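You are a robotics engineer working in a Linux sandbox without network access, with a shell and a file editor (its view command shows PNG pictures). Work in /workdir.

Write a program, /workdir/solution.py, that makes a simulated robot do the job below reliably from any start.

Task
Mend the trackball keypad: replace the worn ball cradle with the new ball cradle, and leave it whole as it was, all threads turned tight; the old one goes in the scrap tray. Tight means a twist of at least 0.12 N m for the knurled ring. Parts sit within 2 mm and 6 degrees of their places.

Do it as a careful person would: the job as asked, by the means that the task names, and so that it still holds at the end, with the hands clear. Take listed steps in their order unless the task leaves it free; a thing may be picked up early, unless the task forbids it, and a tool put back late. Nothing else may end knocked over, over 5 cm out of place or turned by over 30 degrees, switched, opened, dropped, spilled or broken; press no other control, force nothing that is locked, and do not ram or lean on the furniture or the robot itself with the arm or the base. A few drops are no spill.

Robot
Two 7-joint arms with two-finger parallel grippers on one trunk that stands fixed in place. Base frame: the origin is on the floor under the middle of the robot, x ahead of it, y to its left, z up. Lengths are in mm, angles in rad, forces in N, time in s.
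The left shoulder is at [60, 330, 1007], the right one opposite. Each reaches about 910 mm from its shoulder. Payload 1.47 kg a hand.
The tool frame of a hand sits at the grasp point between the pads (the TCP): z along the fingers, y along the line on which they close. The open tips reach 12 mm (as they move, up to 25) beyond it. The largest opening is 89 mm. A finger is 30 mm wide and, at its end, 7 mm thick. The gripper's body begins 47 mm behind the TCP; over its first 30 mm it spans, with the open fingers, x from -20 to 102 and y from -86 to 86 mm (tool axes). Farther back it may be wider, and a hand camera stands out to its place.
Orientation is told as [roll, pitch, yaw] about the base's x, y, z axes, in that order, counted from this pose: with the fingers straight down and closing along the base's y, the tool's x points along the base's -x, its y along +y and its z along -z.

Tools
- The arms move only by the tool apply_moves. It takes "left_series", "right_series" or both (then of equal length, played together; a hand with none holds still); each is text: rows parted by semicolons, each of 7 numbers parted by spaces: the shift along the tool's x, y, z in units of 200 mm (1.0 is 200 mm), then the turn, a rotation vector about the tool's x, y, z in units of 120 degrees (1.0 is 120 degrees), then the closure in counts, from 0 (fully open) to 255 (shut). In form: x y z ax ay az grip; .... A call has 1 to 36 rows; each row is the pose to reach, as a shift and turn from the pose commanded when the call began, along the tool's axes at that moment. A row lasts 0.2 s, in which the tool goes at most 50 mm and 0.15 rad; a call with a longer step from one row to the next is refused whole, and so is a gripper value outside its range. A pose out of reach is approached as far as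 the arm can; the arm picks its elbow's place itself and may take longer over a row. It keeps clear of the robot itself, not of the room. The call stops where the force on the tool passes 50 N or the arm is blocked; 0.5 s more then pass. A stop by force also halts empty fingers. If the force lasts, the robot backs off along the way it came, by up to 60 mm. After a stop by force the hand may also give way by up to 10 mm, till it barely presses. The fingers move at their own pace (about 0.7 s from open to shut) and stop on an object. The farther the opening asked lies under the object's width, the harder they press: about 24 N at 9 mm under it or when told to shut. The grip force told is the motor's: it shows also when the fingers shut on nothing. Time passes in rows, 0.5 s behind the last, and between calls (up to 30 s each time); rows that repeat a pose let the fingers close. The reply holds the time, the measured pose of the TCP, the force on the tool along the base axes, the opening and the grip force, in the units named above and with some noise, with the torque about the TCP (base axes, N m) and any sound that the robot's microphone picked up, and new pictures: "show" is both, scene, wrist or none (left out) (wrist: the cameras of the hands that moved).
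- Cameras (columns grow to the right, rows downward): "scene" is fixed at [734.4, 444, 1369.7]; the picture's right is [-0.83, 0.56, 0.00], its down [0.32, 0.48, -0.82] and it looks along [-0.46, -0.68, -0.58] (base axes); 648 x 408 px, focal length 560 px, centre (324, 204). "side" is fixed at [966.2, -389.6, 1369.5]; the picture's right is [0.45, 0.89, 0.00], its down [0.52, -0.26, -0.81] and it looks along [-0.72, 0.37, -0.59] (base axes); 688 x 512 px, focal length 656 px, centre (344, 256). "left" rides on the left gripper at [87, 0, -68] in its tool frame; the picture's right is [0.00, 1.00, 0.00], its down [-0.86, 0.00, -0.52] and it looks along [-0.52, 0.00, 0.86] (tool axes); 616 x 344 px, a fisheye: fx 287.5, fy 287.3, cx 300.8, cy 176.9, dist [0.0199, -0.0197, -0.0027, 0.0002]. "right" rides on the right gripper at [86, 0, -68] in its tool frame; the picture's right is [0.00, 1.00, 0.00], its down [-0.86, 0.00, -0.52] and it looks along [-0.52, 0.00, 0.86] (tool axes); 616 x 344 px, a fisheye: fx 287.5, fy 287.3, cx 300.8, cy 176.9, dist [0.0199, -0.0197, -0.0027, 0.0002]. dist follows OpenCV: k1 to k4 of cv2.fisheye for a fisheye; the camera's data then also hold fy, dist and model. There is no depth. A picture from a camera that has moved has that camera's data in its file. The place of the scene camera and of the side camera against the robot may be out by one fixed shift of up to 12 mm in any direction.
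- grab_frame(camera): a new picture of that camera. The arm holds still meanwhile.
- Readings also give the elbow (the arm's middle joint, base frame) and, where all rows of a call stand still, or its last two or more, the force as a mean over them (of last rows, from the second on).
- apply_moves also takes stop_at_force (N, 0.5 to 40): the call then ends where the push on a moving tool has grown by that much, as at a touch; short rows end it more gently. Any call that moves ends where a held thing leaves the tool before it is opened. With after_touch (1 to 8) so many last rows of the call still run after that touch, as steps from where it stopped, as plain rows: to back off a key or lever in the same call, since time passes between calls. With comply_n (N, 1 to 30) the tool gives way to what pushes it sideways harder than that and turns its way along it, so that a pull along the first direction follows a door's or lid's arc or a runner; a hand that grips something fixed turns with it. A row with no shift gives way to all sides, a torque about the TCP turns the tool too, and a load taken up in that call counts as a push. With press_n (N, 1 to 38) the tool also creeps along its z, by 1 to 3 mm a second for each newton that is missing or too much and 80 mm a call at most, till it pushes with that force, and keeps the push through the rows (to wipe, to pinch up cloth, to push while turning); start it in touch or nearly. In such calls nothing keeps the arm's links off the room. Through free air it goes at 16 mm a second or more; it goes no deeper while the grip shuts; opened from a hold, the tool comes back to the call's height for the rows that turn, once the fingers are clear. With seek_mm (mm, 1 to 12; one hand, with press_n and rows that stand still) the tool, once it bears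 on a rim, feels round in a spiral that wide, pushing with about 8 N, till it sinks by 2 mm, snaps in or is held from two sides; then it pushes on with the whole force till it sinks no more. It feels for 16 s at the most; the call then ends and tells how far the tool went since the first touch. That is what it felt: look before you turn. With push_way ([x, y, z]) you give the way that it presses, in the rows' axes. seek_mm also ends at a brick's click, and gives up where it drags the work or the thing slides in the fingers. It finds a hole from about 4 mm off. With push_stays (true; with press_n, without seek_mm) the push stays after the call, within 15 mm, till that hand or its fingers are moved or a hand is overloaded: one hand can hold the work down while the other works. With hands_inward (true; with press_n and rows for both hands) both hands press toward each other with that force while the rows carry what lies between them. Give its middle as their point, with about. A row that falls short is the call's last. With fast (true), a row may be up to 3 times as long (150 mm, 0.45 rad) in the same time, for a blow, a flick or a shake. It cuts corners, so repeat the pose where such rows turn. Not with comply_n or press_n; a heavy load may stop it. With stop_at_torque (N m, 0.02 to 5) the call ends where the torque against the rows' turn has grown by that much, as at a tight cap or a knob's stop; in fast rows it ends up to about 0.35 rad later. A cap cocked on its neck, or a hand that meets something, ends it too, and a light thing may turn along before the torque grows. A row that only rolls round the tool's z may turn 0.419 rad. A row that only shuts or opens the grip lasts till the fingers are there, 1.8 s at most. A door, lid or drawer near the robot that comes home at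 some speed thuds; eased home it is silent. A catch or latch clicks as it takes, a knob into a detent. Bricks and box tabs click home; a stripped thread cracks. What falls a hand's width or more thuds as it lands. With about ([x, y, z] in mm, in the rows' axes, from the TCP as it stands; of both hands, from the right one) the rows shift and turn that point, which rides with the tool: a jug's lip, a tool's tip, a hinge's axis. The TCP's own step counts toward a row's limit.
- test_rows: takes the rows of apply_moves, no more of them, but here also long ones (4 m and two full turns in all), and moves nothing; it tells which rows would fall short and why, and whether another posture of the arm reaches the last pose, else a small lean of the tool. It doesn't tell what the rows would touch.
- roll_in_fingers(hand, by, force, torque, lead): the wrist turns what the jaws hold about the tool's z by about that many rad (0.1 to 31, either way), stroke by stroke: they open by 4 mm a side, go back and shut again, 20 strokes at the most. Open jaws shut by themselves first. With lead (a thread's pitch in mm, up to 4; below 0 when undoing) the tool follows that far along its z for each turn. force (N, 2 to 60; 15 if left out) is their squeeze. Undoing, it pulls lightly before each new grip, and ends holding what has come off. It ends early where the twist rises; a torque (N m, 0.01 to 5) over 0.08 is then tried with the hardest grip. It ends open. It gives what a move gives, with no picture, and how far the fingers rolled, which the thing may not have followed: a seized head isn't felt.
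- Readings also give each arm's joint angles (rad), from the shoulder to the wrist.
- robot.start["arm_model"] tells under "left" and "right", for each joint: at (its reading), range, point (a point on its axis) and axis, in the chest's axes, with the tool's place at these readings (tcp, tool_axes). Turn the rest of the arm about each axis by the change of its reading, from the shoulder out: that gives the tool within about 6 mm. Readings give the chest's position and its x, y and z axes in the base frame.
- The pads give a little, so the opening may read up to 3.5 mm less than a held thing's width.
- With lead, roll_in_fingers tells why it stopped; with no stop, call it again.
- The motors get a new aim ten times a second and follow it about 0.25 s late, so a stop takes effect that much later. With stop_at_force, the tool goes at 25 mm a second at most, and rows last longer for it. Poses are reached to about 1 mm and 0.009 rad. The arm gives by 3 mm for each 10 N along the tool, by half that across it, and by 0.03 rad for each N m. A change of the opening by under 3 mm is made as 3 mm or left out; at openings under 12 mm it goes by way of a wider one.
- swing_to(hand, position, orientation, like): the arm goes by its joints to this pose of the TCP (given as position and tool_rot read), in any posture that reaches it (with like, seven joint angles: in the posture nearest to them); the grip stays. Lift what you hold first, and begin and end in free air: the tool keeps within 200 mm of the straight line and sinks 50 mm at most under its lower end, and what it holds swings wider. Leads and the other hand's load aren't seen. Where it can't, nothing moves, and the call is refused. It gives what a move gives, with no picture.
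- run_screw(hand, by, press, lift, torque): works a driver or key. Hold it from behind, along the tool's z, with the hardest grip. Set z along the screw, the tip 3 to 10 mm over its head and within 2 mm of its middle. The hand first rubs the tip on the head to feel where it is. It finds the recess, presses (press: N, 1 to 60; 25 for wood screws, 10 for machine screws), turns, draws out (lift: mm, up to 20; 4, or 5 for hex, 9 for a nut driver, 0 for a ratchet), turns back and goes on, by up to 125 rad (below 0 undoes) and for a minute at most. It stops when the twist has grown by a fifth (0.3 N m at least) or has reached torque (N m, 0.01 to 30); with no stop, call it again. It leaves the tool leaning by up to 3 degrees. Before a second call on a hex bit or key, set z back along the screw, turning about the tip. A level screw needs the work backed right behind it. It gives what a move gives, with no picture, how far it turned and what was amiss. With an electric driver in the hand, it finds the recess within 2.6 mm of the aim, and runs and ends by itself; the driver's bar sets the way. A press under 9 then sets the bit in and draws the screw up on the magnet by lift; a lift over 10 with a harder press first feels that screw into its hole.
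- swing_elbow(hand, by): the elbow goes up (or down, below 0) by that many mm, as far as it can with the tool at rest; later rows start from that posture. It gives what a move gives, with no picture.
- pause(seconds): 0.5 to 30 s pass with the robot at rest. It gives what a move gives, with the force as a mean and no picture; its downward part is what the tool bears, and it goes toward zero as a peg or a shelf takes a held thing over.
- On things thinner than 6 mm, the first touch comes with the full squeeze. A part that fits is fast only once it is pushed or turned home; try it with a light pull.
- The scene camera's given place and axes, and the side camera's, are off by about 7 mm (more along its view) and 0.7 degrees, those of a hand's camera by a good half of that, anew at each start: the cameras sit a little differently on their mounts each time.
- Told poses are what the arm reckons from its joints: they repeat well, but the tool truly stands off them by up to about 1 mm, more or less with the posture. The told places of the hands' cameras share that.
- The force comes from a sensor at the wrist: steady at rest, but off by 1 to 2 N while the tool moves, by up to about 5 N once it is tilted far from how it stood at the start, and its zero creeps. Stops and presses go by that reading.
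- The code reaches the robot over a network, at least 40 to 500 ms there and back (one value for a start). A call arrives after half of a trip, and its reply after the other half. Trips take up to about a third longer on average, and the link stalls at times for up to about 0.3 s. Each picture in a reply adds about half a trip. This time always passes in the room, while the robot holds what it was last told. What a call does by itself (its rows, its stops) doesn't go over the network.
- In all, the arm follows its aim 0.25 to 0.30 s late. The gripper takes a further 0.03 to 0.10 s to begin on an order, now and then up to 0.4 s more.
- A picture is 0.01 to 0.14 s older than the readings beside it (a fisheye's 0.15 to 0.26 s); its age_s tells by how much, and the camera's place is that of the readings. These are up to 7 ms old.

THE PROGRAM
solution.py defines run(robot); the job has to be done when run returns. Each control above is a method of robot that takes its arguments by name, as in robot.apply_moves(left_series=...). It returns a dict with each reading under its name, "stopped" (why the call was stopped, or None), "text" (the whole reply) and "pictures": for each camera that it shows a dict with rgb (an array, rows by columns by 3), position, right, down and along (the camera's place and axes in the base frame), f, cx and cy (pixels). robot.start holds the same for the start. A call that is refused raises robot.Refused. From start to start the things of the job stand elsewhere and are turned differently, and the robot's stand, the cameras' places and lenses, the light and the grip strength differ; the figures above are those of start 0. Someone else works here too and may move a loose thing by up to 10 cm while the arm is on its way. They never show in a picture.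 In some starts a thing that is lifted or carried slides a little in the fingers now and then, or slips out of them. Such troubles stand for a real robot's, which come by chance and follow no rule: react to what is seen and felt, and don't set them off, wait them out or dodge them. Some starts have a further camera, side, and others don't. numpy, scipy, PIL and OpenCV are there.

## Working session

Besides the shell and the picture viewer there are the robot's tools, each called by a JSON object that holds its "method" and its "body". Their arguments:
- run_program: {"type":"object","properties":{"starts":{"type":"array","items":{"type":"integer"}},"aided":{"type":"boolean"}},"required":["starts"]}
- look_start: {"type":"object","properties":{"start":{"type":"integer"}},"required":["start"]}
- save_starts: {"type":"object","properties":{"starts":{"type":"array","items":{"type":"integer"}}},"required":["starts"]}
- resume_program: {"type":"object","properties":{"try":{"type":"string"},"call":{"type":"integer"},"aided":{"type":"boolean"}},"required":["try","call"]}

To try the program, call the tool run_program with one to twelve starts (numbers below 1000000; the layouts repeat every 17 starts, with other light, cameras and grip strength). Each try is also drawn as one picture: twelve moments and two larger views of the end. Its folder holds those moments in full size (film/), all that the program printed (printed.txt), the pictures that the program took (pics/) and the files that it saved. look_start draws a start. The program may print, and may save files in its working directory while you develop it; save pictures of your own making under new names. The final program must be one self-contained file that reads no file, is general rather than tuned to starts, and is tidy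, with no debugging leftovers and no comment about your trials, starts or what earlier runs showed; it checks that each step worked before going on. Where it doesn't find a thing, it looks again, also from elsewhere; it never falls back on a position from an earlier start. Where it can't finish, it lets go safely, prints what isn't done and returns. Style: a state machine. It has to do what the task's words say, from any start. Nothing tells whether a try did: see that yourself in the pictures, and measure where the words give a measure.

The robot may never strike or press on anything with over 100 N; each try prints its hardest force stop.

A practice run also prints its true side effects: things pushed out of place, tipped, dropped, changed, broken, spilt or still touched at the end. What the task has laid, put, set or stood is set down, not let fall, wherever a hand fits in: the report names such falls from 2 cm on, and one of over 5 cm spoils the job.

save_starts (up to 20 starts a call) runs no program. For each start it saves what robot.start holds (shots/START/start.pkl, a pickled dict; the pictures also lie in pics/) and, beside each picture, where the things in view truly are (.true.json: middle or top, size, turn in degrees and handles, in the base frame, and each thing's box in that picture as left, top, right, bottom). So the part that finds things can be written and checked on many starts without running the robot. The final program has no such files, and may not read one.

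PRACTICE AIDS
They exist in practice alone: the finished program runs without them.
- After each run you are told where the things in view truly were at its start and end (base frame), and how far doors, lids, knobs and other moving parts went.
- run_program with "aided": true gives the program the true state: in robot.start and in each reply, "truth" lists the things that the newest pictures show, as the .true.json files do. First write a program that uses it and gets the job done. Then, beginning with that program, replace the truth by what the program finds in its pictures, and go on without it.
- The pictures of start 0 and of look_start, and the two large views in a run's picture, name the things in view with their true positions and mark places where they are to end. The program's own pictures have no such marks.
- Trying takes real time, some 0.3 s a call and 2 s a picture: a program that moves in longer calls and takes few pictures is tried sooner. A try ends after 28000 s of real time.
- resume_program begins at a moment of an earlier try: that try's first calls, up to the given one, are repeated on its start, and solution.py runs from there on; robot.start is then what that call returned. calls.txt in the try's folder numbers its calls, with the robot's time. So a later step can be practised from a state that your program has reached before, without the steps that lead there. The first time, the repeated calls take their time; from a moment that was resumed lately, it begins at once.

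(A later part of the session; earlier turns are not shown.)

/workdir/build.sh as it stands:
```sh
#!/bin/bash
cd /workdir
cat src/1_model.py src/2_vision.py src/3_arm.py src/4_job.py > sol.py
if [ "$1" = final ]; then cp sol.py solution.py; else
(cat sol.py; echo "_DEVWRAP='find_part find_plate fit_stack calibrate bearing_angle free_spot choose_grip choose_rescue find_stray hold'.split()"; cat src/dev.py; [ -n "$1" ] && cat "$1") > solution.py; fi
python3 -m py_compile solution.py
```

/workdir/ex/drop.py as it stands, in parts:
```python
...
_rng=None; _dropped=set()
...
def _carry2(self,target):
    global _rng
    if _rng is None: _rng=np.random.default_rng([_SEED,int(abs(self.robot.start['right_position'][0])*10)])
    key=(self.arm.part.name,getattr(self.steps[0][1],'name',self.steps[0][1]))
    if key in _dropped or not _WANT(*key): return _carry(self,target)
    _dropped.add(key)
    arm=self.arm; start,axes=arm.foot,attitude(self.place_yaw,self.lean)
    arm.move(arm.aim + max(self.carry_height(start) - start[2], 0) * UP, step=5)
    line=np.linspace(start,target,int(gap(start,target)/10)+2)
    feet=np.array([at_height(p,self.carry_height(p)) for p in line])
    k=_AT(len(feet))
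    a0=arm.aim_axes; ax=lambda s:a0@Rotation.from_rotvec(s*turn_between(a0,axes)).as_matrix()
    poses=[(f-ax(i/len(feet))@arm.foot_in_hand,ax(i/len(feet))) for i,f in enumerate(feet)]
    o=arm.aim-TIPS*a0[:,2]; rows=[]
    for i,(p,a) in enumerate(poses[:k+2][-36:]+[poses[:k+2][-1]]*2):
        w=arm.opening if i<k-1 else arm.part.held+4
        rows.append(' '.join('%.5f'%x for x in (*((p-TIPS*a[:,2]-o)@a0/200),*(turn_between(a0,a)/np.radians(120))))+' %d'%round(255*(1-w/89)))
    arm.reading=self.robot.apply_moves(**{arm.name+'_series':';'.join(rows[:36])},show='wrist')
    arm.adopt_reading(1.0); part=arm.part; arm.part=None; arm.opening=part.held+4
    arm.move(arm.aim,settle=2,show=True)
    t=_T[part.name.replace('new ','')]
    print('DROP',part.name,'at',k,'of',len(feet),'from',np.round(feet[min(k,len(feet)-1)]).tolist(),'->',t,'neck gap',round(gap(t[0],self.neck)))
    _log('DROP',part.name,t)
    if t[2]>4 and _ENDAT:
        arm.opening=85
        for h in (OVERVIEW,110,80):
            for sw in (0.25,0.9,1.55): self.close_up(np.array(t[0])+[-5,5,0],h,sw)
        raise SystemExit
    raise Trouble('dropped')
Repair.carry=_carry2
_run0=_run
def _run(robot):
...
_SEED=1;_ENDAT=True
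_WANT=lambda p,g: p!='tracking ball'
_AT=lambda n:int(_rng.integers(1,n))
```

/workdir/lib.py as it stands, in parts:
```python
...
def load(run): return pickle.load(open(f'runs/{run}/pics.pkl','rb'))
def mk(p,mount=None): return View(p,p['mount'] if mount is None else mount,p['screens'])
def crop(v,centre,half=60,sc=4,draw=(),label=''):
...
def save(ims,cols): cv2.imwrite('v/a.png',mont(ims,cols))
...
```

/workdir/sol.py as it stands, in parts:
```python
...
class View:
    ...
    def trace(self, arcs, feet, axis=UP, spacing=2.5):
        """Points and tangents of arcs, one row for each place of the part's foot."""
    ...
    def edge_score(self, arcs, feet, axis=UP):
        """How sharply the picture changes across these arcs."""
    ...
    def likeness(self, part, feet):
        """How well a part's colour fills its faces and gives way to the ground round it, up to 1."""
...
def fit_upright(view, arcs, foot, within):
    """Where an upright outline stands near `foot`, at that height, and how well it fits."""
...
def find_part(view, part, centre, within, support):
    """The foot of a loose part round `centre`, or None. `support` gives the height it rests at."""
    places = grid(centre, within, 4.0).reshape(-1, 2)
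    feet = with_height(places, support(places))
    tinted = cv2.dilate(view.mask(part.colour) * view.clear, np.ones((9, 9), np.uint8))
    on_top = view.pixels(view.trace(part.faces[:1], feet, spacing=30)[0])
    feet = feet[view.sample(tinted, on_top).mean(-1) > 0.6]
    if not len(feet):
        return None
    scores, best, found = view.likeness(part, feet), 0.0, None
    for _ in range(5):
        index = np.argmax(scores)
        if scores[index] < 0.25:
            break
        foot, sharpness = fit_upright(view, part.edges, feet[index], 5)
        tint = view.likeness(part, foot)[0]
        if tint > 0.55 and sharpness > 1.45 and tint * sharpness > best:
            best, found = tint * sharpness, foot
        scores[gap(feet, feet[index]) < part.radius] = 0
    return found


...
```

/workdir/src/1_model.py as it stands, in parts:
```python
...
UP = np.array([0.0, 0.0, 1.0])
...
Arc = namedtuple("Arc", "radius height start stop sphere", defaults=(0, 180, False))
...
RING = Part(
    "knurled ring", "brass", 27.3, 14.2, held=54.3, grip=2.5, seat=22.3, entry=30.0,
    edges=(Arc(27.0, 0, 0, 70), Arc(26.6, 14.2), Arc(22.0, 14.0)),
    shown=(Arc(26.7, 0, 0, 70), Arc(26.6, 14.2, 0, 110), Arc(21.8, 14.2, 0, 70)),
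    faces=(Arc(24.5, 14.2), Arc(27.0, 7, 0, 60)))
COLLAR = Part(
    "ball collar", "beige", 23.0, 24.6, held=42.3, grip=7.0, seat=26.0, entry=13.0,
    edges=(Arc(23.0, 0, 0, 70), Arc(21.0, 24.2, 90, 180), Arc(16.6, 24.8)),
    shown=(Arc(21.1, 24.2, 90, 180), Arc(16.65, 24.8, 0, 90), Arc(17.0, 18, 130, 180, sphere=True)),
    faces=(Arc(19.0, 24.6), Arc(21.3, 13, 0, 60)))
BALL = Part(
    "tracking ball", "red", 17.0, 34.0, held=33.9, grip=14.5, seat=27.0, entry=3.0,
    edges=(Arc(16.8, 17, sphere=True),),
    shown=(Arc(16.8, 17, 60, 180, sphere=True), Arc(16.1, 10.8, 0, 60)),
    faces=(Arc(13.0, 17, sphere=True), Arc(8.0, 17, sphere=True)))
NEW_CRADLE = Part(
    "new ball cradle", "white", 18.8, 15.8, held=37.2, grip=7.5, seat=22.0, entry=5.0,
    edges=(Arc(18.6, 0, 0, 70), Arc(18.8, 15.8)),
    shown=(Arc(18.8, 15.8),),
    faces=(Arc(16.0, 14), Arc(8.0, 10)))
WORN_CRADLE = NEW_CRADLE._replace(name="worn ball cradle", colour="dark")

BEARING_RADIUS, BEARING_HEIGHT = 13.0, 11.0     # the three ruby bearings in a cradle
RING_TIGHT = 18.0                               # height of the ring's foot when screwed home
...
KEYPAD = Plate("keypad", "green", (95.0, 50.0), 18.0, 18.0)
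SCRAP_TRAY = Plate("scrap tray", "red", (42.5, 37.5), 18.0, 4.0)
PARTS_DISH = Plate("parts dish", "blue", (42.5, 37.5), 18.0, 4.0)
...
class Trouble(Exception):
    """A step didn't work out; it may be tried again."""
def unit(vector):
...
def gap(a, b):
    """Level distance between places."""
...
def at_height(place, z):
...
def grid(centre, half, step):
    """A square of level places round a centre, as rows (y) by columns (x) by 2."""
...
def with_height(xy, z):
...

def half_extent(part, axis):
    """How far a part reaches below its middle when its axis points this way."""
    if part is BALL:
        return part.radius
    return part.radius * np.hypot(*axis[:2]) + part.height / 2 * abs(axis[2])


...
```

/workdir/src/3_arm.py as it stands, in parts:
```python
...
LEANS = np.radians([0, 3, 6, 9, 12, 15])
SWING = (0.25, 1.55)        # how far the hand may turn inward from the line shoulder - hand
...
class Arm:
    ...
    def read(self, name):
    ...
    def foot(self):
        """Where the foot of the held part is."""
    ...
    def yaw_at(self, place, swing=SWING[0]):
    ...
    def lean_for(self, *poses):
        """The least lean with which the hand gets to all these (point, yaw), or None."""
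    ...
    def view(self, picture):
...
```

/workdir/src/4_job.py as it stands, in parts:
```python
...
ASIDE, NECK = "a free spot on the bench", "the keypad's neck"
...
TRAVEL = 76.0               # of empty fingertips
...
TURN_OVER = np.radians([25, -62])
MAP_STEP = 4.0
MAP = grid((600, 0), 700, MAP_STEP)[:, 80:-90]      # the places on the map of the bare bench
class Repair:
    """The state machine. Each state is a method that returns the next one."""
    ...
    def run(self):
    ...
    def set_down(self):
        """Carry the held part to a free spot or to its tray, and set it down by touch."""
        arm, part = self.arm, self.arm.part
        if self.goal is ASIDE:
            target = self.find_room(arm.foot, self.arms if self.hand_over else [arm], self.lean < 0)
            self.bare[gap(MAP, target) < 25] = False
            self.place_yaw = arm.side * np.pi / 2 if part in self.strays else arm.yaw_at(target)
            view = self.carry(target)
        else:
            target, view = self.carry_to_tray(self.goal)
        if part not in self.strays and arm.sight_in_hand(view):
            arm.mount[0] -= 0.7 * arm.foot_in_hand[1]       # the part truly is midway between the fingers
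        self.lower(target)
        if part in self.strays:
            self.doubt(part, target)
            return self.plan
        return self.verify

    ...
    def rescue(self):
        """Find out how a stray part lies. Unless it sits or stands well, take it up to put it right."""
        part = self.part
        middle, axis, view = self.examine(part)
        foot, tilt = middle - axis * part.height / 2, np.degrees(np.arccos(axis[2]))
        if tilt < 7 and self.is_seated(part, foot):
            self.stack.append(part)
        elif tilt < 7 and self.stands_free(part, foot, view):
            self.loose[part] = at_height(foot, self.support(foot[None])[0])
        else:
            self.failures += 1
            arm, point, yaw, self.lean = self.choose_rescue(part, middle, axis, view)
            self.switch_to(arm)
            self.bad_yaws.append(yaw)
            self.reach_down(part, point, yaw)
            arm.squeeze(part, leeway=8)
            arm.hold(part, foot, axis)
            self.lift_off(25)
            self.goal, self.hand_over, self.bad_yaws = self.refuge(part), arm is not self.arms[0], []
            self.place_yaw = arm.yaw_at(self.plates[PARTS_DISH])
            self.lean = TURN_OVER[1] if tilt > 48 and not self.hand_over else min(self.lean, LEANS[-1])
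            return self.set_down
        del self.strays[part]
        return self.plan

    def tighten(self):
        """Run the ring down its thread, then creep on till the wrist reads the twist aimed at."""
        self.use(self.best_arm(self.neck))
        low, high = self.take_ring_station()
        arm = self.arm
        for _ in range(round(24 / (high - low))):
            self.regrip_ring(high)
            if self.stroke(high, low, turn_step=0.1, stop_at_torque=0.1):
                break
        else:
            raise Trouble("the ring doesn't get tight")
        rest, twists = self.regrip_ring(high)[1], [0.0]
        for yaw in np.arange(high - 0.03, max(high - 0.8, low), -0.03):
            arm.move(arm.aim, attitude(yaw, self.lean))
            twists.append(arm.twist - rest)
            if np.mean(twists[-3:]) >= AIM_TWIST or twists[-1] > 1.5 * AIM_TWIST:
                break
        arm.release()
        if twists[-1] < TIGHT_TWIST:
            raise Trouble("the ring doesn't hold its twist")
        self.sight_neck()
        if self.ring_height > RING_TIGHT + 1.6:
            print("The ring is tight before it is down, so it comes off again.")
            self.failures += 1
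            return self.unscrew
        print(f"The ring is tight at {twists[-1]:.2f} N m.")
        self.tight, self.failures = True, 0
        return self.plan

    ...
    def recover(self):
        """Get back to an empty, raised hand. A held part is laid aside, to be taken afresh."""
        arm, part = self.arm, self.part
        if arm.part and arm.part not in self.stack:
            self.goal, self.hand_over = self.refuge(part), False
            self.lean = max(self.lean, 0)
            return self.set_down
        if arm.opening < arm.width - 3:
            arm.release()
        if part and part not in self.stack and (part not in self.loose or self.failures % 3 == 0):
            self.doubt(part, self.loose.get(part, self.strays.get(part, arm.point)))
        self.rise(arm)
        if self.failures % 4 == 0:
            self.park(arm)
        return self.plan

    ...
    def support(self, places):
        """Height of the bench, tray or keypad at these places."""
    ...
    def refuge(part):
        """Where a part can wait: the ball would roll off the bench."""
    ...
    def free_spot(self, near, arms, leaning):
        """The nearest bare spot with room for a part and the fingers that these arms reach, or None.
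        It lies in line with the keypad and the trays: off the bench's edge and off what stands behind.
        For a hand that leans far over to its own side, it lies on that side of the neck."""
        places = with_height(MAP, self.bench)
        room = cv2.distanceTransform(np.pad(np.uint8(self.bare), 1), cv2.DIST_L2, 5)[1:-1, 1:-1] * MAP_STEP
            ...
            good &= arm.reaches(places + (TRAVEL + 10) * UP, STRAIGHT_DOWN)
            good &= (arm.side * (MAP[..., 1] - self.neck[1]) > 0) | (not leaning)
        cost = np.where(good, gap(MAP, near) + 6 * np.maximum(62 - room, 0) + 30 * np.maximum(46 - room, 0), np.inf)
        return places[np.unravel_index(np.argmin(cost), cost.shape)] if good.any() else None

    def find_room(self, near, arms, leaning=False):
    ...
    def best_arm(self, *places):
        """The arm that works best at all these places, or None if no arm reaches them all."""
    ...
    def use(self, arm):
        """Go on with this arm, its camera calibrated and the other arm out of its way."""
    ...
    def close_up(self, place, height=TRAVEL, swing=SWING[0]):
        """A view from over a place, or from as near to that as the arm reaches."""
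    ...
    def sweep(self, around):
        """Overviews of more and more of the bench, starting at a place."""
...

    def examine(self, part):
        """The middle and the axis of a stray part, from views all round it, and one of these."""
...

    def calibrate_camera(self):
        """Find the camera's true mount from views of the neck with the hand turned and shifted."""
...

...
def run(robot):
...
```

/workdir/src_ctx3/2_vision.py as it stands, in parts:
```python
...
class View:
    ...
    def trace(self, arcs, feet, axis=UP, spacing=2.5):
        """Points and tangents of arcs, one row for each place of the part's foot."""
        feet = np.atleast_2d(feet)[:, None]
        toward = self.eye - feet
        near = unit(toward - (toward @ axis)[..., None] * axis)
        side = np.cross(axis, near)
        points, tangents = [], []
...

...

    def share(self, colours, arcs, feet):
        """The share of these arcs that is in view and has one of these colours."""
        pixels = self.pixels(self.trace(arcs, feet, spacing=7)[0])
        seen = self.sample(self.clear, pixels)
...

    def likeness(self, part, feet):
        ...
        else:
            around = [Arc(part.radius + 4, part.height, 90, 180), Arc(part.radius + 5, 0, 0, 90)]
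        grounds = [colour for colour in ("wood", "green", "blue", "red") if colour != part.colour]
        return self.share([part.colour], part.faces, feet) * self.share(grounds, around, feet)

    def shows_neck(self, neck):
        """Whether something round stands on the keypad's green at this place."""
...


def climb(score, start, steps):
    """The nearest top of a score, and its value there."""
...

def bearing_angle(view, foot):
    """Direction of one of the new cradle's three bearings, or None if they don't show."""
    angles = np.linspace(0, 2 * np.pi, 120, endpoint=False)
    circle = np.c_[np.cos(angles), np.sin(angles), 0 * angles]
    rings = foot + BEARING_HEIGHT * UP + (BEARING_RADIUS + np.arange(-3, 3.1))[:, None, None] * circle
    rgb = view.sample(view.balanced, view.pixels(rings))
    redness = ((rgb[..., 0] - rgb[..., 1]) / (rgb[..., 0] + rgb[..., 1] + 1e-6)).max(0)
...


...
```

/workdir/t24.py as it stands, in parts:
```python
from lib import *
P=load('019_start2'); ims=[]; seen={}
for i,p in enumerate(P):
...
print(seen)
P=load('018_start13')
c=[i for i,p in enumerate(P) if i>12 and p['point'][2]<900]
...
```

View /workdir/v/a.png

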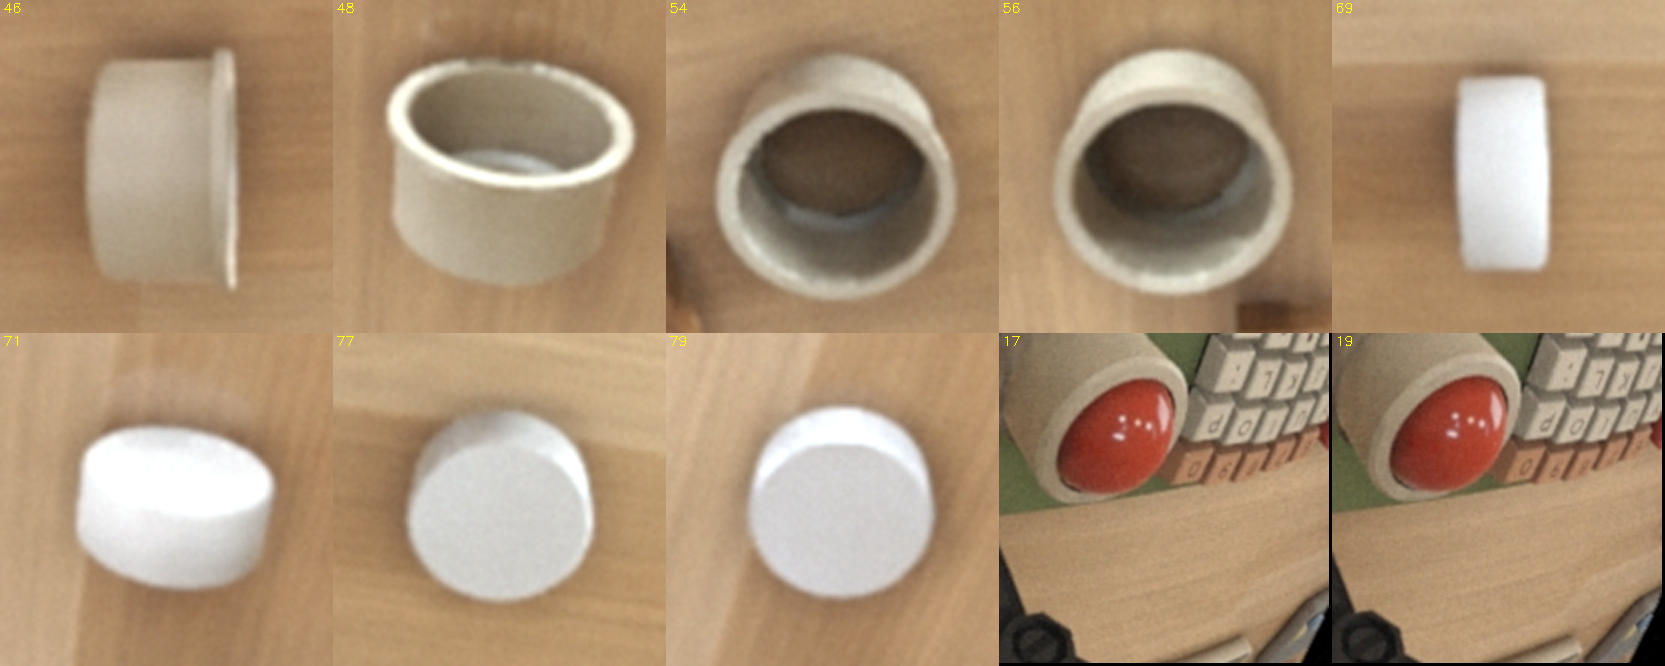

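```bash
cd /workdir && grep -A12 DROP runs/018_start13/log.txt | sed 's/^ *//; s/, /,/g; s/J \[[^]]*\]//' | cut -c1-130 | head -14; cat > t25.py <<'P'
from lib import *
ims=[]
def prof(vs,c,hs,name):
    for h in hs:
        rs=np.arange(14,29.1,.5)
        sc=np.mean([[v.edge_score([Arc(r,h,0,180 if h>5 else 70)],c)[0] for r in rs] for v in vs],0)
        print(name,h,[(float(rs[i]),round(float(sc[i]),2)) for i in range(1,len(rs)-1) if sc[i]>=sc[i-1] and sc[i]>=sc[i+1] and sc[i]>1.05])
P=load('018_start13'); v=mk(P[17])
f,s=fit_upright(v,(Arc(27,0,0,70),Arc(26.6,14.2)),np.array([579,-206,800.]),6); print(f,s)
prof([v],f,(14.2,0),'ring'); 
for r in (22,23,24.5): print(r,[(h,round(float(v.edge_score([Arc(r,h,110,180)],f)[0]),2)) for h in np.arange(0,5,1)])
ims.append(crop(v,f+7*UP,75,3,label=17))
P=load('019_start2')
vs=[mk(P[i]) for i in (54,55,56)]
f,s=fit_upright(vs[0],(Arc(23,24.6),),np.array([506,-316,800.]),3);print(f); prof(vs,f,(24.6,0),'collar')
ims.append(crop(vs[0],f+12*UP,75,3,draw=[vs[0].trace((Arc(23,24.6,50,180),Arc(19.3,24.6),Arc(21,0.4,0,60)),f,spacing=5)[0]]))
v=mk(P[24]); ims.append(crop(v,[407,48,807],75,3))
for i in (69,70,71): ims.append(crop(mk(P[i]),[408,-245,819],75,3))
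save(ims,3)
P
python3 t25.py
```

```text
DROP knurled ring ([569.0,-119.0,873.0],107.0,0)
!! TROUBLE dropped call 80
== recover knurled ring right call 80 t 184.9
# 81 r [564.6,-176.7,899.1] [0.002,-0.004,0.041] F [0.1,0.0,0.0] Tz -0.01 w 57.6   
== fetch knurled ring right call 81 t 186.0
# 82 r [494.2,-177.0,1033.0] [-0.002,0.005,0.089] F [0.0,0.0,0.0] Tz -0.01 w 65.5   
pic 14
# 83 r [564.5,-177.0,873.2] [-0.002,0.003,0.047] F [-0.1,-0.2,-0.1] Tz -0.01 w 65.5   
pic 15
find_part knurled ring [564.25,-176.9,800.35] 130 support -> None
# 84 r [564.6,-176.4,899.4] [-0.002,0.003,0.047] F [0.0,0.0,-0.5] Tz -0.02 w 65.5   
# 85 r [494.1,-177.2,1032.8] [0.002,0.0,0.087] F [0.0,0.0,-0.2] Tz -0.01 w 65.5   
pic 16
[ 580.06 -207.71  800.  ] 1.5534197461900512
ring 14.2 [(23.5, 1.48), (26.5, 1.57), (28.0, 1.45)]
ring 0 [(18.5, 1.29), (20.5, 1.46), (21.5, 1.43), (24.0, 1.15), (27.0, 1.47)]
22 [(np.int64(0), 1.3), (np.int64(1), 1.32), (np.int64(2), 1.25), (np.int64(3), 1.23), (np.int64(4), 1.22)]
23 [(np.int64(0), 1.3), (np.int64(1), 1.26), (np.int64(2), 1.23), (np.int64(3), 1.06), (np.int64(4), 1.24)]
24.5 [(np.int64(0), 1.11), (np.int64(1), 1.1), (np.int64(2), 1.41), (np.int64(3), 1.47), (np.int64(4), 1.31)]
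[ 507.19 -315.39  800.  ]
collar 24.6 [(19.5, 2.06), (23.5, 1.71)]
collar 0 [(21.0, 1.94)]
```

View /workdir/v/a.png

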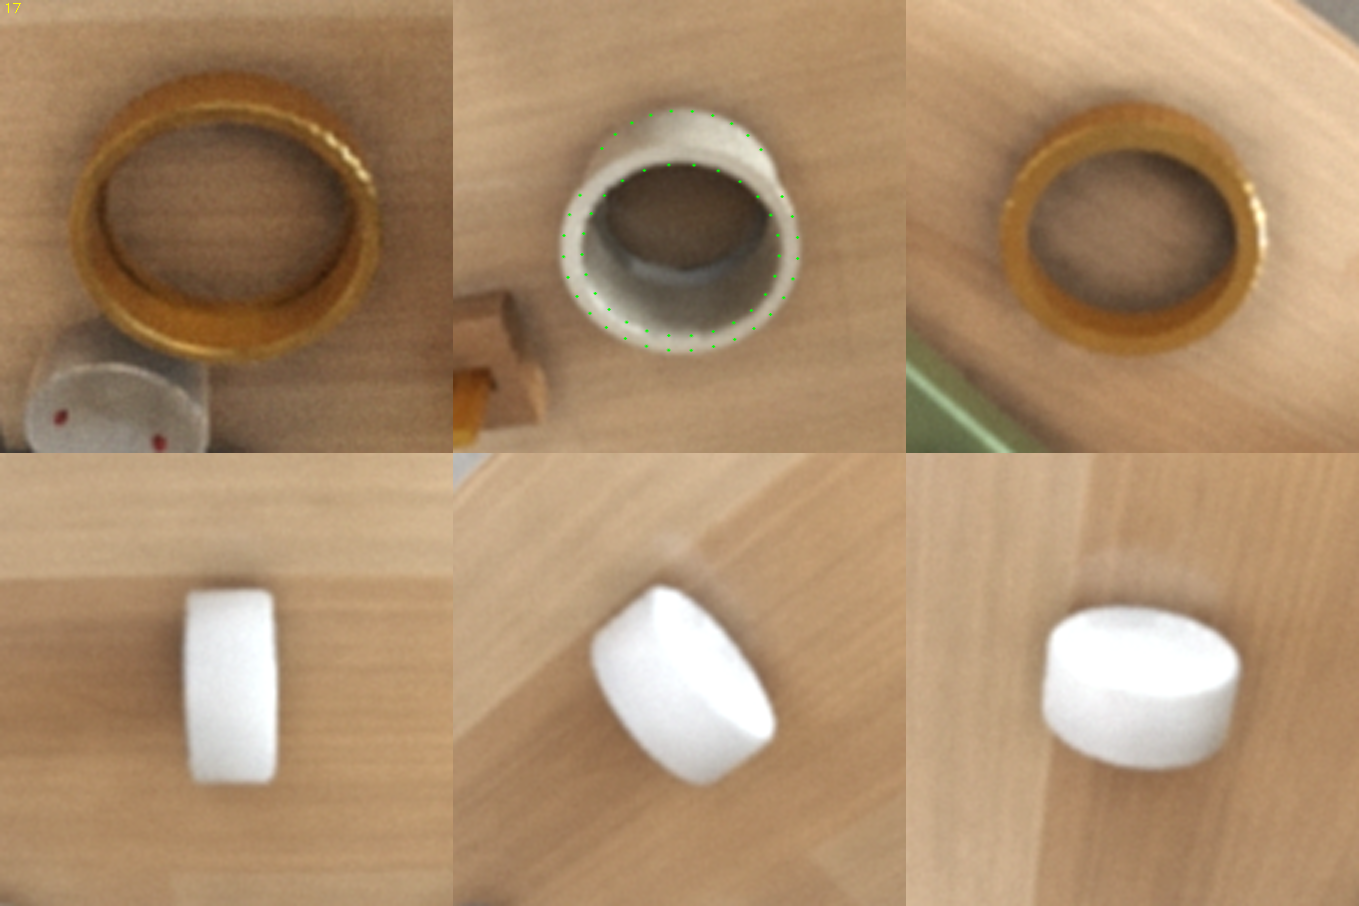

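```bash
cd /workdir && cat > ed.py <<'P'
class F:
    def __init__(s,n): s.p='/workdir/src/'+{'m':'1_model.py','v':'2_vision.py','a':'3_arm.py','j':'4_job.py','d':'dev.py'}[n]; s.s=open(s.p).read()
    def sub(s,old,new):
        assert s.s.count(old)==1,(s.s.count(old),old); s.s=s.s.replace(old,new); return s
    def between(s,a,b,new):
        i=s.s.index(a); j=s.s.index(b,i); s.s=s.s[:i]+new+s.s[j:]; return s
    def save(s): open(s.p,'w').write(s.s)
P
python3 - <<'P'
from ed import F
F('m').sub('''BEARING_RADIUS, BEARING_HEIGHT =''','''# How the parts look from below. The cradles and the ball show the same outline either way up.
UNDERSIDES = {
    RING: RING._replace(edges=(Arc(27.0, 0, 0, 70), Arc(26.6, 14.2), Arc(23.7, 14.2)),
                        faces=(Arc(25.3, 14.2), Arc(27.0, 7, 0, 60))),
    COLLAR: COLLAR._replace(edges=(Arc(21.0, 0.4, 0, 60), Arc(23.3, 24.6, 50, 180), Arc(19.4, 24.6)),
                            faces=(Arc(21.3, 24.6), Arc(21.3, 11, 0, 60)))}

BEARING_RADIUS, BEARING_HEIGHT =''').save()
v=F('v')
v.sub('''        """Points and tangents of arcs, one row for each place of the part's foot."""
        feet = np.atleast_2d(feet)[:, None]
        toward = self.eye - feet
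        near = unit(toward - (toward @ axis)[..., None] * axis)
''','''        """Points and tangents of arcs, one row for each place of the part's foot (and axis)."""
        feet, axis = np.reshape(feet, (-1, 1, 3)), np.reshape(axis, (-1, 1, 3))
        toward = self.eye - feet
        near = unit(toward - np.sum(toward * axis, -1, keepdims=True) * axis)
''')
v.sub('''    def share(self, colours, arcs, feet):''','''    def share(self, colours, arcs, feet, axis=UP):''')
v.sub("self.trace(arcs, feet, spacing=7)","self.trace(arcs, feet, axis, spacing=7)")
v.sub('''    def shows_neck(self, neck):''','''    def blob_score(self, part, middles):
        """How well a patch of a part's colour and size shows round these places, up to 1."""
        inside = [Arc(share * part.radius, 0, sphere=True) for share in (0.4, 0.85)]
        outside = [Arc(np.hypot(part.radius, part.height / 2 * (part is not BALL)) + 4, 0, sphere=True)]
        return self.share([part.colour], inside, middles) * (1 - self.share([part.colour], outside, middles)) ** 2

    def pose_score(self, part, middles, axes, edge_weight):
        """How well a part in these poses matches in colour and, so weighted, in outline."""
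        scores, facing = np.zeros(len(middles)), np.sum((self.eye - middles) * axes, -1) > 0
        for looks, rows, sign in ((part, facing, 1), (UNDERSIDES.get(part, part), ~facing, -1)):
            if rows.any():
                axis = sign * axes[rows]
                feet = middles[rows] - axis * part.height / 2
                tint = self.share([part.colour], looks.faces, feet, axis)
                spill = self.share([part.colour], surround(part), feet, axis)
                scores[rows] = tint * (1 - 0.7 * spill)
                if edge_weight:
                    scores[rows] *= self.edge_score(looks.edges, feet, axis) ** edge_weight
        return scores

    def shows_neck(self, neck):''')
v.between('''        if part is BALL:
            around''','        grounds = [','')
v.sub("self.share(grounds, around, feet)","self.share(grounds, surround(part), feet)")
v.sub('''def bearing_angle(view, foot):
    """Direction of one of the new cradle's three bearings, or None if they don't show."""
    angles = np.linspace(0, 2 * np.pi, 120, endpoint=False)
    circle = np.c_[np.cos(angles), np.sin(angles), 0 * angles]
    rings = foot + BEARING_HEIGHT * UP + (BEARING_RADIUS + np.arange(-3, 3.1))[:, None, None] * circle
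''','''def blobs(views, part, centre, within, support, count):
    """The likeliest middles of a part that lies anyhow round `centre`."""
    places = grid(centre, within, 5.0).reshape(-1, 2)
    heights = np.arange(0, 50, 5) if len(views) > 1 else [2]
    middles = np.stack([with_height(places, support(places) + part.height / 2 + height) for height in heights])
    scores = np.array([np.mean([view.blob_score(part, layer) for view in views], axis=0) for layer in middles])
    for _ in range(count):
        best = np.unravel_index(np.argmax(scores), scores.shape)
        if scores[best] > 0.15:
            yield middles[best]
        scores[gap(middles, middles[best]) < 1.3 * part.radius] = 0


def fit_pose(views, part, middle):
    """The score, middle and axis of a part near `middle`, by a swarm of poses that closes in."""
    random = np.random.default_rng(0)
    middles, axes = middle + random.normal(size=(5000, 3)) * [4, 4, 7], unit(random.normal(size=(5000, 3)))
    for spread, edge_weight in ((2.5, 0), (1.8, 0), (1.2, 1), (0.8, 2), (0.5, 2), (0.3, 2), (0.15, 2), (0, 2)):
        scores = np.mean([view.pose_score(part, middles, axes, edge_weight) for view in views], axis=0)
        best = np.argsort(-scores)[:40]
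        found = scores[best[0]], middles[best[0]], axes[best[0]]
        middles, axes = np.tile(middles[best], (24, 1)), np.tile(axes[best], (24, 1))
        middles[40:] += spread * random.normal(size=middles[40:].shape)
        axes[40:] = unit(axes[40:] + 0.06 * spread * random.normal(size=axes[40:].shape))
        axes[-240:] *= -1
    return found


def find_stray(views, part, centre, within, support):
    """The middle and the axis of a part that lies anyhow round `centre`, or None."""
    fits = [fit_pose(views, part, middle) for middle in blobs(views, part, centre, within, support, 3)]
    score, middle, axis = max(fits, key=lambda fit: fit[0], default=(0, None, None))
    if score < 1.2:
        return None
    if part is BALL:
        return middle, UP
    if part not in UNDERSIDES:
        axis = axis * np.sign(axis[2])
    if part is NEW_CRADLE:
        if all(bearing_angle(view, middle - axis * part.height / 2, axis) is None for view in views):
            axis = -axis
    return middle, axis


def bearing_angle(view, foot, axis=UP):
    """Direction of one of the new cradle's three bearings, or None if they don't show."""
    angles = np.linspace(0, 2 * np.pi, 120, endpoint=False)
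    first = unit(np.cross([0, 1, 0], axis))
    circle = np.outer(np.cos(angles), first) + np.outer(np.sin(angles), np.cross(axis, first))
    rings = foot + BEARING_HEIGHT * axis + (BEARING_RADIUS + np.arange(-3, 3.1))[:, None, None] * circle
''')
v.save()
F('m').sub('''def half_extent(''','''def surround(part):
    """Arcs a little outside a part's outline."""
    if part is BALL:
        return [part.edges[0]._replace(radius=part.radius + 4)]
    return [Arc(part.radius + 4, part.height, 90, 180), Arc(part.radius + 5, 0, 0, 90)]


def half_extent(''').save()
P
./build.sh; cat > t26.py <<'P'
from lib import *
import time,sys
NP={'knurled ring':RING,'ball collar':COLLAR,'ball cradle':NEW_CRADLE,'worn ball cradle':WORN_CRADLE,'tracking ball':BALL}
def supp(T):
    j=Repair.__new__(Repair); j.bench=800.; j.plates={}
    for n,pl in (('trackball keypad',KEYPAD),('parts dish',PARTS_DISH),('scrap tray',SCRAP_TRAY)):
        if n in T: j.plates[pl]=np.r_[T[n][0][:2],np.radians(T[n][1])]
    return j.support
def test(run,idx,n,show=True):
    P=load(run); vs=[mk(P[i]) for i in idx]; T=P[idx[-1]]['truth']; part=NP[n]; t0=time.time(); out=[]
    for m in blobs(vs,part,P[idx[0]]['point'],90,supp(T),3):
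        s,mid,ax=fit_pose(vs,part,m)
        if gap(mid,T[n][0])<10:
            s2=climb(lambda x:np.mean([v.pose_score(part,x[None,:3],unit(-ax+np.r_[x[3:],0])[None],2) for v in vs]),np.r_[mid,0,0],[.5,.5,.5,.03,.03])[1]
            out.append('OK %.2f (flip %.2f) err %s tilt %.0f/%d'%(s,s2,(mid-T[n][0]).round(1),np.degrees(np.arccos(ax[2])),T[n][2]))
        else: out.append('%.2f@%s'%(s,mid.round().astype(int)))
    print(run[4:],idx[0],n[-6:],'|',' ; '.join(out),'%.0fs'%(time.time()-t0),flush=True)
if __name__=='__main__':
    if sys.argv[1]=='a':
        for r in ('018_start16','018_start11','018_start2'):
            N=len(load(r))
            for k in (6,3): test(r,range(N-k,N-k+3),'knurled ring')
            test(r,range(N-6,N-3),'ball collar'); test(r,range(N-6,N-3),'tracking ball')
    else:
        for i,n in ((21,'knurled ring'),(35,'ball collar'),(43,'ball collar'),(51,'ball collar'),(58,'ball cradle'),(66,'ball cradle'),(74,'ball cradle')):
            for k in (0,3): test('019_start2',range(i+k,i+k+3),n)
P
(python3 t26.py a > v/o1.txt 2>&1 & python3 t26.py b > v/o2.txt 2>&1; wait); cat v/o1.txt v/o2.txt
```

```text
start16 17 d ring | OK 2.73 (flip 2.04) err [0.3 1.2 0.2] tilt 18/19 ; 0.68@[ 469 -116  843] ; 0.79@[ 502 -165  783] 3s
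start16 20 d ring | OK 2.68 (flip 1.91) err [-0.2  1.2  0.5] tilt 18/19 ; 1.02@[ 499 -159  790] ; 0.75@[ 505 -156  790] 3s
start16 17 collar | OK 4.26 (flip 2.36) err [-0.3  1.2  0.8] tilt 1/0 ; 0.95@[ 427 -185  801] ; 0.63@[ 388 -119  820] 2s
start16 17 g ball | OK 3.49 (flip 3.50) err [0.6 1.2 5. ] tilt 38/0 ; OK 2.09 (flip 2.11) err [-2.5 -0.3 15.6] tilt 69/0 ; OK 3.47 (flip 3.47) err [1.5 0.8 0.2] tilt 48/0 2s
start11 17 d ring | OK 3.16 (flip 2.13) err [ 0.9 -1.6 -0. ] tilt 38/38 ; 0.82@[ 591 -138  786] 2s
start11 20 d ring | OK 3.10 (flip 1.93) err [ 0.6 -1.3  0.8] tilt 38/38 ; 0.96@[ 590 -120  803] 2s
start11 17 collar | 1.10@[564 -21 860] ; 1.14@[589 -17 831] ; 0.44@[ 513 -197  840] 2s
start11 17 g ball | OK 2.43 (flip 2.44) err [ 3.7 -1.9 -1.5] tilt 122/0 ; OK 1.97 (flip 2.42) err [-1.3  0.6  7.3] tilt 43/0 ; OK 2.43 (flip 2.44) err [ 4.  -2.  -1.7] tilt 150/0 2s
start2 17 d ring | OK 3.31 (flip 2.28) err [ 0.8 -0.1  1.1] tilt 37/36 ; 1.00@[496 -38 820] ; 0.88@[493 -16 830] 3s
start2 20 d ring | OK 3.22 (flip 2.01) err [0.6 0.  0.8] tilt 36/36 ; 0.90@[495 -31 832] ; 0.63@[538 -52 784] 3s
start2 17 collar | 1.59@[506  53 832] ; 1.14@[484  43 860] ; 0.30@[383 -42 843] 2s
start2 17 g ball | OK 2.10 (flip 2.11) err [-2.2 -4.1  8.3] tilt 150/1 ; OK 2.11 (flip 2.11) err [-2.8 -4.   9.1] tilt 143/1 ; OK 1.98 (flip 1.98) err [ 3.9 -5.7 -1.4] tilt 34/1 2s
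start2 21 d ring | OK 2.48 (flip 1.91) err [1.5 0.5 0.1] tilt 0/0 ; 0.67@[425  53 790] ; 0.67@[426  41 789] 3s
start2 24 d ring | OK 2.53 (flip 1.87) err [1.4 0.6 0.1] tilt 1/0 ; 0.56@[444  42 790] ; 0.53@[430  58 782] 3s
start2 35 collar | OK 3.93 (flip 2.75) err [1.1 1.  1. ] tilt 2/0 ; 1.10@[ 420 -169  799] ; 0.31@[331 -79 861] 2s
start2 38 collar | OK 3.72 (flip 2.28) err [0.9 0.8 1.3] tilt 2/0 ; 0.72@[331 -60 850] ; 0.93@[ 416 -169  801] 3s
start2 43 collar | OK 3.17 (flip 2.02) err [0.5 0.8 2.6] tilt 94/95 ; 0.54@[ 368 -333  809] ; 0.44@[ 367 -308  835] 2s
start2 46 collar | OK 3.00 (flip 2.13) err [0.9 0.2 0.9] tilt 95/95 ; 0.41@[ 371 -334  803] ; 0.21@[ 390 -185  834] 2s
start2 51 collar | OK 4.04 (flip 2.67) err [0.9 1.2 1.3] tilt 179/180 ; 0.96@[ 437 -398  839] ; 0.78@[ 594 -258  861] 3s
start2 54 collar | OK 3.73 (flip 1.92) err [1.2 0.7 0.8] tilt 179/180 ; 0.78@[ 445 -404  828] ; 0.64@[ 447 -383  848] 2s
start2 58 cradle | OK 3.98 (flip 3.98) err [0.7 1.1 1.4] tilt 174/0 ; OK 1.64 (flip 3.98) err [-4.5  3.1 18.9] tilt 143/0 ; OK 1.30 (flip 3.42) err [-4.6  7.3 28.5] tilt 54/0 2s
start2 61 cradle | OK 4.00 (flip 4.01) err [0.6 1.2 1.6] tilt 175/0 ; OK 1.22 (flip 3.33) err [-4.2  7.3 19.4] tilt 25/0 ; 1.20@[ 475 -275  838] 2s
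start2 66 cradle | OK 3.62 (flip 3.69) err [1.3 1.  1.1] tilt 88/90 ; 1.80@[ 494 -303  813] ; OK 1.33 (flip 1.35) err [-2.5  8.2 12.5] tilt 144/90 2s
start2 69 cradle | OK 3.71 (flip 3.72) err [1.2 1.1 2. ] tilt 89/90 ; 1.56@[ 489 -304  818] ; 0.76@[ 472 -290  840] 2s
start2 74 cradle | OK 3.89 (flip 3.90) err [1.4 0.9 0.5] tilt 174/180 ; OK 1.12 (flip 3.82) err [-7.5  2.3 23.3] tilt 154/180 ; 1.61@[ 476 -280  840] 2s
start2 77 cradle | OK 3.81 (flip 3.82) err [1.5 0.7 1.1] tilt 6/180 ; 1.20@[ 480 -282  832] ; OK 1.16 (flip 2.95) err [-4.1  8.5 21. ] tilt 52/180 2s
```

```bash
cd /workdir && python3 - <<'P'
from ed import F
v=F('v')
v.sub("blobs(views, part, centre, within, support, 3)]","blobs(views, part, centre, within, support, 6)]")
v.sub("    if score < 1.2:\n        return None\n    if part is BALL:","    if score < 1.95:\n        return None\n    if part is BALL:")
v.sub("        if tint > 0.55 and sharpness > 1.45 and tint * sharpness > best:","        if tint > 0.55 and sharpness > 1.3 and tint * sharpness > best:")
v.sub("view.likeness(part, feet), 0.0, None","view.likeness(part, feet), 0.92, None")
v.save()
j=F('j')
j.between('''    def examine(self, part):''','''    def calibrate_camera''','''    def leads(self, part):
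        """Places where a stray part may be: where it got away, then wherever an overview hints at it."""
        tried = [self.strays[part]]
        yield tried[0]
        for view in self.sweep(tried[0]):
            for middle in blobs([view], part, view.eye + [130, 0, 0], 220, self.support, 4):
                if gap(tried[1:] or [[0, 0]], middle).min() > 40 and fit_pose([view], part, middle)[0] > 1.6:
                    tried.append(middle)
                    yield middle

    def examine(self, part):
        """The middle and the axis of a stray part, from views all round it, and one of these."""
        for place in self.leads(part):
            for _ in range(2):
                station = np.array([min(place[0], self.neck[0] + 40), place[1]])
                self.use(self.best_arm(station))
                views = [self.close_up(station, 110, swing) for swing in (1.65, 0.95, SWING[0])]
                found = find_stray(views, part, place, 90, self.support)
                if found is None:
                    break
                offset, place = gap(found[0], place), found[0]
                if offset < 45:
                    self.strays[part] = place
                    self.follow_neighbours(views[-1], place)
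                    return *found, views[-1]
        raise Trouble(f"the {part.name} isn't to be seen")

    def follow_neighbours(self, view, place):
        """Note where the loose parts round a place are now: a falling one may have pushed them."""
        for part, foot in self.loose.items():
            seen = find_part(view, part, foot, 40, self.support) if gap(foot, place) < 110 else None
            self.loose[part] = foot if seen is None else seen

''')
j.between('''            self.goal, self.hand_over, self.bad_yaws =''','''        del self.strays[part]''','''            self.bad_yaws, self.hand_over = [], arm is not self.arms[0]
            self.lean = max(np.radians(40 - tilt), TURN_OVER[1]) if tilt > 48 and not self.hand_over else 0.0
            return self.put_away
''')
j.sub('''    def tighten(self):''','''    def put_away(self):
        """Choose where a part can wait that is in the hand out of turn."""
        arm, dish = self.arm, at_height(self.plates[PARTS_DISH], self.bench + TRAVEL)
        self.goal, lean = self.refuge(arm.part), arm.lean_for((dish, arm.yaw_at(dish)))
        if self.goal is PARTS_DISH and lean is None:
            self.goal, self.hand_over = ASIDE, True
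        elif self.goal is PARTS_DISH:
            self.place_yaw, self.lean = arm.yaw_at(dish), lean
        return self.set_down

    def tighten(self):''')
j.sub('''            self.goal, self.hand_over = self.refuge(part), False
            self.lean = max(self.lean, 0)
            return self.set_down
''','''            self.lean = np.clip(self.lean, 0, LEANS[-1])
            return self.put_away
''')
j.sub('''            good &= (arm.side * (MAP[..., 1] - self.neck[1]) > 0) | (not leaning)
''','')
j.sub('''        cost = np.where(good, gap(MAP, near) + 6 * np.maximum(62 - room, 0) + 30 * np.maximum(46 - room, 0), np.inf)
        return places[np.unravel_index(np.argmin(cost), cost.shape)] if good.any() else None
''','''        cost = gap(MAP, near) + 6 * np.maximum(62 - room, 0) + 30 * np.maximum(46 - room, 0)
        if leaning:
            good &= (MAP[..., 1] < self.neck[1]) | (MAP[..., 0] < self.neck[0] - 125)
            cost += 3 * np.maximum(50 - np.roll(room, round(75 / MAP_STEP), axis=0), 0)
        return places[np.unravel_index(np.argmin(np.where(good, cost, np.inf)), cost.shape)] if good.any() else None
''')
j.sub("For a hand that leans far over to its own side, it lies on that side of the neck.","A hand that leans far over to the right needs room there too, and must not come over the neck.")
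j.sub("        arm, part = self.arm, self.arm.part\n        if self.goal is ASIDE:","        arm, part = self.arm, self.arm.part\n        if self.goal is ASIDE:")
j.save()
s=open('ex/drop.py').read()
s=s.replace("key=(self.arm.part.name,getattr(self.steps[0][1],'name',self.steps[0][1]))","key=(self.arm.part.name,NEW_CRADLE in self.stack)")
s=s.replace("if key in _dropped or not","if key in _dropped or self.strays or not")
s=s.replace("start,axes=arm.foot,","start,axes=arm.foot,")
s=s[:s.index("    if t[2]>4 and _ENDAT")]+"    raise Trouble('dropped')\nRepair.carry=_carry2\n"
s=s.replace("print('DROP',part.name,'at',k,'of',len(feet),'from',np.round(feet[min(k,len(feet)-1)]).tolist(),'->',t,'neck gap',round(gap(t[0],self.neck)))","print('DROP',part.name[-6:],'%d/%d'%(k,len(feet)),'z',t[0][2],'tilt',t[2],'off',round(gap(t[0],arm.point)),'neck',round(gap(t[0],self.neck)))")
s+="_SEED=1\n_WANT=lambda p,g: p!='tracking ball'\n_AT=lambda n:int(_rng.integers(1,n))\n"
open('ex/drop.py','w').write(s)
P
./build.sh ex/drop.py
```

```text
(no output)
```

{"method": "run_program", "body": {"starts": [13,16], "aided": true}}

```text
start 13: the program ran to its end; ended at 2073 s after 632 calls; force stops 0; side effects: none; picture: runs/020_start13/film.png
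truly, at the start (base frame, mm): trackball keypad middle [580.0, -59.0, 814.0], turned -89.0 degrees; ball cradle middle [603.0, -215.0, 808.0], turned -175.0 degrees; tracking ball middle [570.0, -120.0, 844.0], turned -89.0 degrees; ball collar middle [570.0, -120.0, 838.0], turned -89.0 degrees; knurled ring middle [570.0, -120.0, 825.0], turned -89.0 degrees; scrap tray inside top [585.0, 105.0, 804.0], turned -90.0 degrees; dummy spring middle [585.0, -445.0, 814.0], turned -90.0 degrees; scrap tray middle [585.0, 105.0, 809.0], turned -90.0 degrees; giant switch housing middle [585.0, -525.0, 812.0], turned -87.0 degrees; parts dish middle [680.0, -245.0, 809.0], turned -90.0 degrees; electric screwdriver middle [645.0, 207.0, 808.0], turned -10.0 degrees; contact leaf middle [685.0, -481.0, 819.0], turned -90.0 degrees; slotted holder middle [685.0, -505.0, 806.0], turned -90.0 degrees; light module middle [685.0, -531.0, 819.0], turned -90.0 degrees
truly, at the end (base frame, mm): trackball keypad middle [581.0, -59.0, 814.0], turned -88.0 degrees; ball cradle middle [623.0, -235.0, 808.0], turned 179.0 degrees; tracking ball middle [692.0, -240.0, 821.0], turned -48.0 degrees; ball collar middle [640.0, -357.0, 812.0], turned -160.0 degrees; knurled ring middle [544.0, -211.0, 807.0], turned 19.0 degrees; worn ball cradle middle [571.0, -120.0, 830.0], turned -90.0 degrees; scrap tray inside top [585.0, 105.0, 804.0], turned -90.0 degrees; dummy spring middle [584.0, -445.0, 814.0], turned -90.0 degrees; giant switch housing middle [585.0, -525.0, 812.0], turned -87.0 degrees; water jug middle [650.0, 390.0, 884.0], turned 90.0 degrees
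truly, parts that move: switch opener lever turns from 60 (shut) to 0 (open) degrees: 60 at the start, 60 to 60 on the way, 60 at the end
DROP d ring 5/18 z 816.0 tilt 161 off 41 neck 88
set_down: dropped
DROP collar 14/20 z 812.0 tilt 0 off 11 neck 143
set_down: dropped
DROP cradle 1/24 z 830.0 tilt 0 off 21 neck 1
set_down: dropped
solution.py:102: RuntimeWarning: invalid value encountered in divide
  return vector / np.linalg.norm(vector, axis=-1, keepdims=True)
rescue: the worn ball cradle isn't to be seen
rescue: the worn ball cradle isn't to be seen
rescue: the worn ball cradle isn't to be seen
rescue: the fingers didn't find the worn ball cradle
rescue: the worn ball cradle isn't to be seen
rescue: the worn ball cradle isn't to be seen
rescue: the worn ball cradle isn't to be seen
rescue: the worn ball cradle isn't to be seen
rescue: the worn ball cradle isn't to be seen
rescue: the worn ball cradle isn't to be seen
Not done: the worn ball cradle to scrap tray.
Not done: the new ball cradle to the keypad's neck.
Not done: the tracking ball to the keypad's neck.
Not done: the ball collar to the keypad's neck.
Not done: the knurled ring to the keypad's neck.
Not done: tightening the ring.

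start 16: the program ran to its end; ended at 1457 s after 457 calls; force stops 0; side effects: bench jug tipped; spilled 391 ml or g; cell was pushed out of place; bench jug was pushed out of place; cell was pushed out of place; something was spilt; picture: runs/020_start16/film.png
truly, at the start (base frame, mm): trackball keypad middle [495.0, -31.0, 814.0], turned -95.0 degrees; ball cradle middle [443.0, -173.0, 808.0], turned -43.0 degrees; tracking ball middle [478.0, -90.0, 844.0], turned -95.0 degrees; ball collar middle [478.0, -90.0, 838.0], turned -95.0 degrees; knurled ring middle [478.0, -90.0, 825.0], turned -95.0 degrees; scrap tray inside top [485.0, 155.0, 804.0], turned -90.0 degrees; scrap tray middle [485.0, 155.0, 809.0], turned -90.0 degrees; electric screwdriver middle [545.0, 257.0, 808.0], turned -10.0 degrees; parts dish middle [580.0, -195.0, 809.0], turned -90.0 degrees; dummy spring middle [485.0, -395.0, 814.0], turned -90.0 degrees; switch opener lever middle [751.0, -40.0, 1016.0], turned to 60.0 degrees (shut 60.0, open 0.0); water jug middle [550.0, 440.0, 884.0], turned 90.0 degrees; contact leaf middle [585.0, -431.0, 819.0], turned -90.0 degrees; giant switch housing middle [485.0, -475.0, 812.0], turned -87.0 degrees; rechargeable battery middle [770.0, 134.0, 811.0], turned -90.0 degrees; rechargeable battery middle [772.0, 170.0, 811.0], turned -91.0 degrees
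truly, at the end (base frame, mm): trackball keypad middle [496.0, -30.0, 814.0], turned -95.0 degrees; ball cradle middle [433.0, -179.0, 808.0], turned -57.0 degrees; tracking ball middle [584.0, -195.0, 821.0], turned -111.0 degrees; ball collar middle [554.0, -309.0, 812.0], turned -147.0 degrees; knurled ring middle [502.0, -240.0, 807.0], turned 23.0 degrees; worn ball cradle middle [479.0, -89.0, 830.0], turned -92.0 degrees; scrap tray inside top [485.0, 155.0, 804.0], turned -90.0 degrees; giant switch housing middle [485.0, -475.0, 812.0], turned -87.0 degrees; dummy spring middle [485.0, -395.0, 814.0], turned -90.0 degrees; lamp plinth middle [540.0, -590.0, 810.0], turned -90.0 degrees; light module middle [585.0, -481.0, 819.0], turned -90.0 degrees; contact leaf middle [585.0, -431.0, 819.0], turned -90.0 degrees; slotted holder middle [585.0, -455.0, 806.0], turned -90.0 degrees; electric screwdriver middle [549.0, 266.0, 808.0], turned -23.0 degrees
truly, parts that move: switch opener lever turns from 60 (shut) to 0 (open) degrees: 60 at the start, 60 to 60 on the way, 60 at the end
DROP d ring 8/17 z 807.0 tilt 0 off 10 neck 98
set_down: dropped
DROP collar 11/20 z 819.0 tilt 20 off 15 neck 108
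set_down: dropped
DROP cradle 1/26 z 830.0 tilt 0 off 20 neck 1
set_down: dropped
solution.py:102: RuntimeWarning: invalid value encountered in divide
  return vector / np.linalg.norm(vector, axis=-1, keepdims=True)
rescue: the views of the keypad don't agree
rescue: the views of the keypad don't agree
rescue: the views of the keypad don't agree
rescue: the views of the keypad don't agree
rescue: the views of the keypad don't agree
rescue: the views of the keypad don't agree
rescue: the views of the keypad don't agree
rescue: the views of the keypad don't agree
rescue: the views of the keypad don't agree
rescue: the views of the keypad don't agree
rescue: the worn ball cradle isn't to be seen
Not done: the worn ball cradle to scrap tray.
Not done: the new ball cradle to the keypad's neck.
Not done: the tracking ball to the keypad's neck.
Not done: the ball collar to the keypad's neck.
Not done: the knurled ring to the keypad's neck.
Not done: tightening the ring.
```

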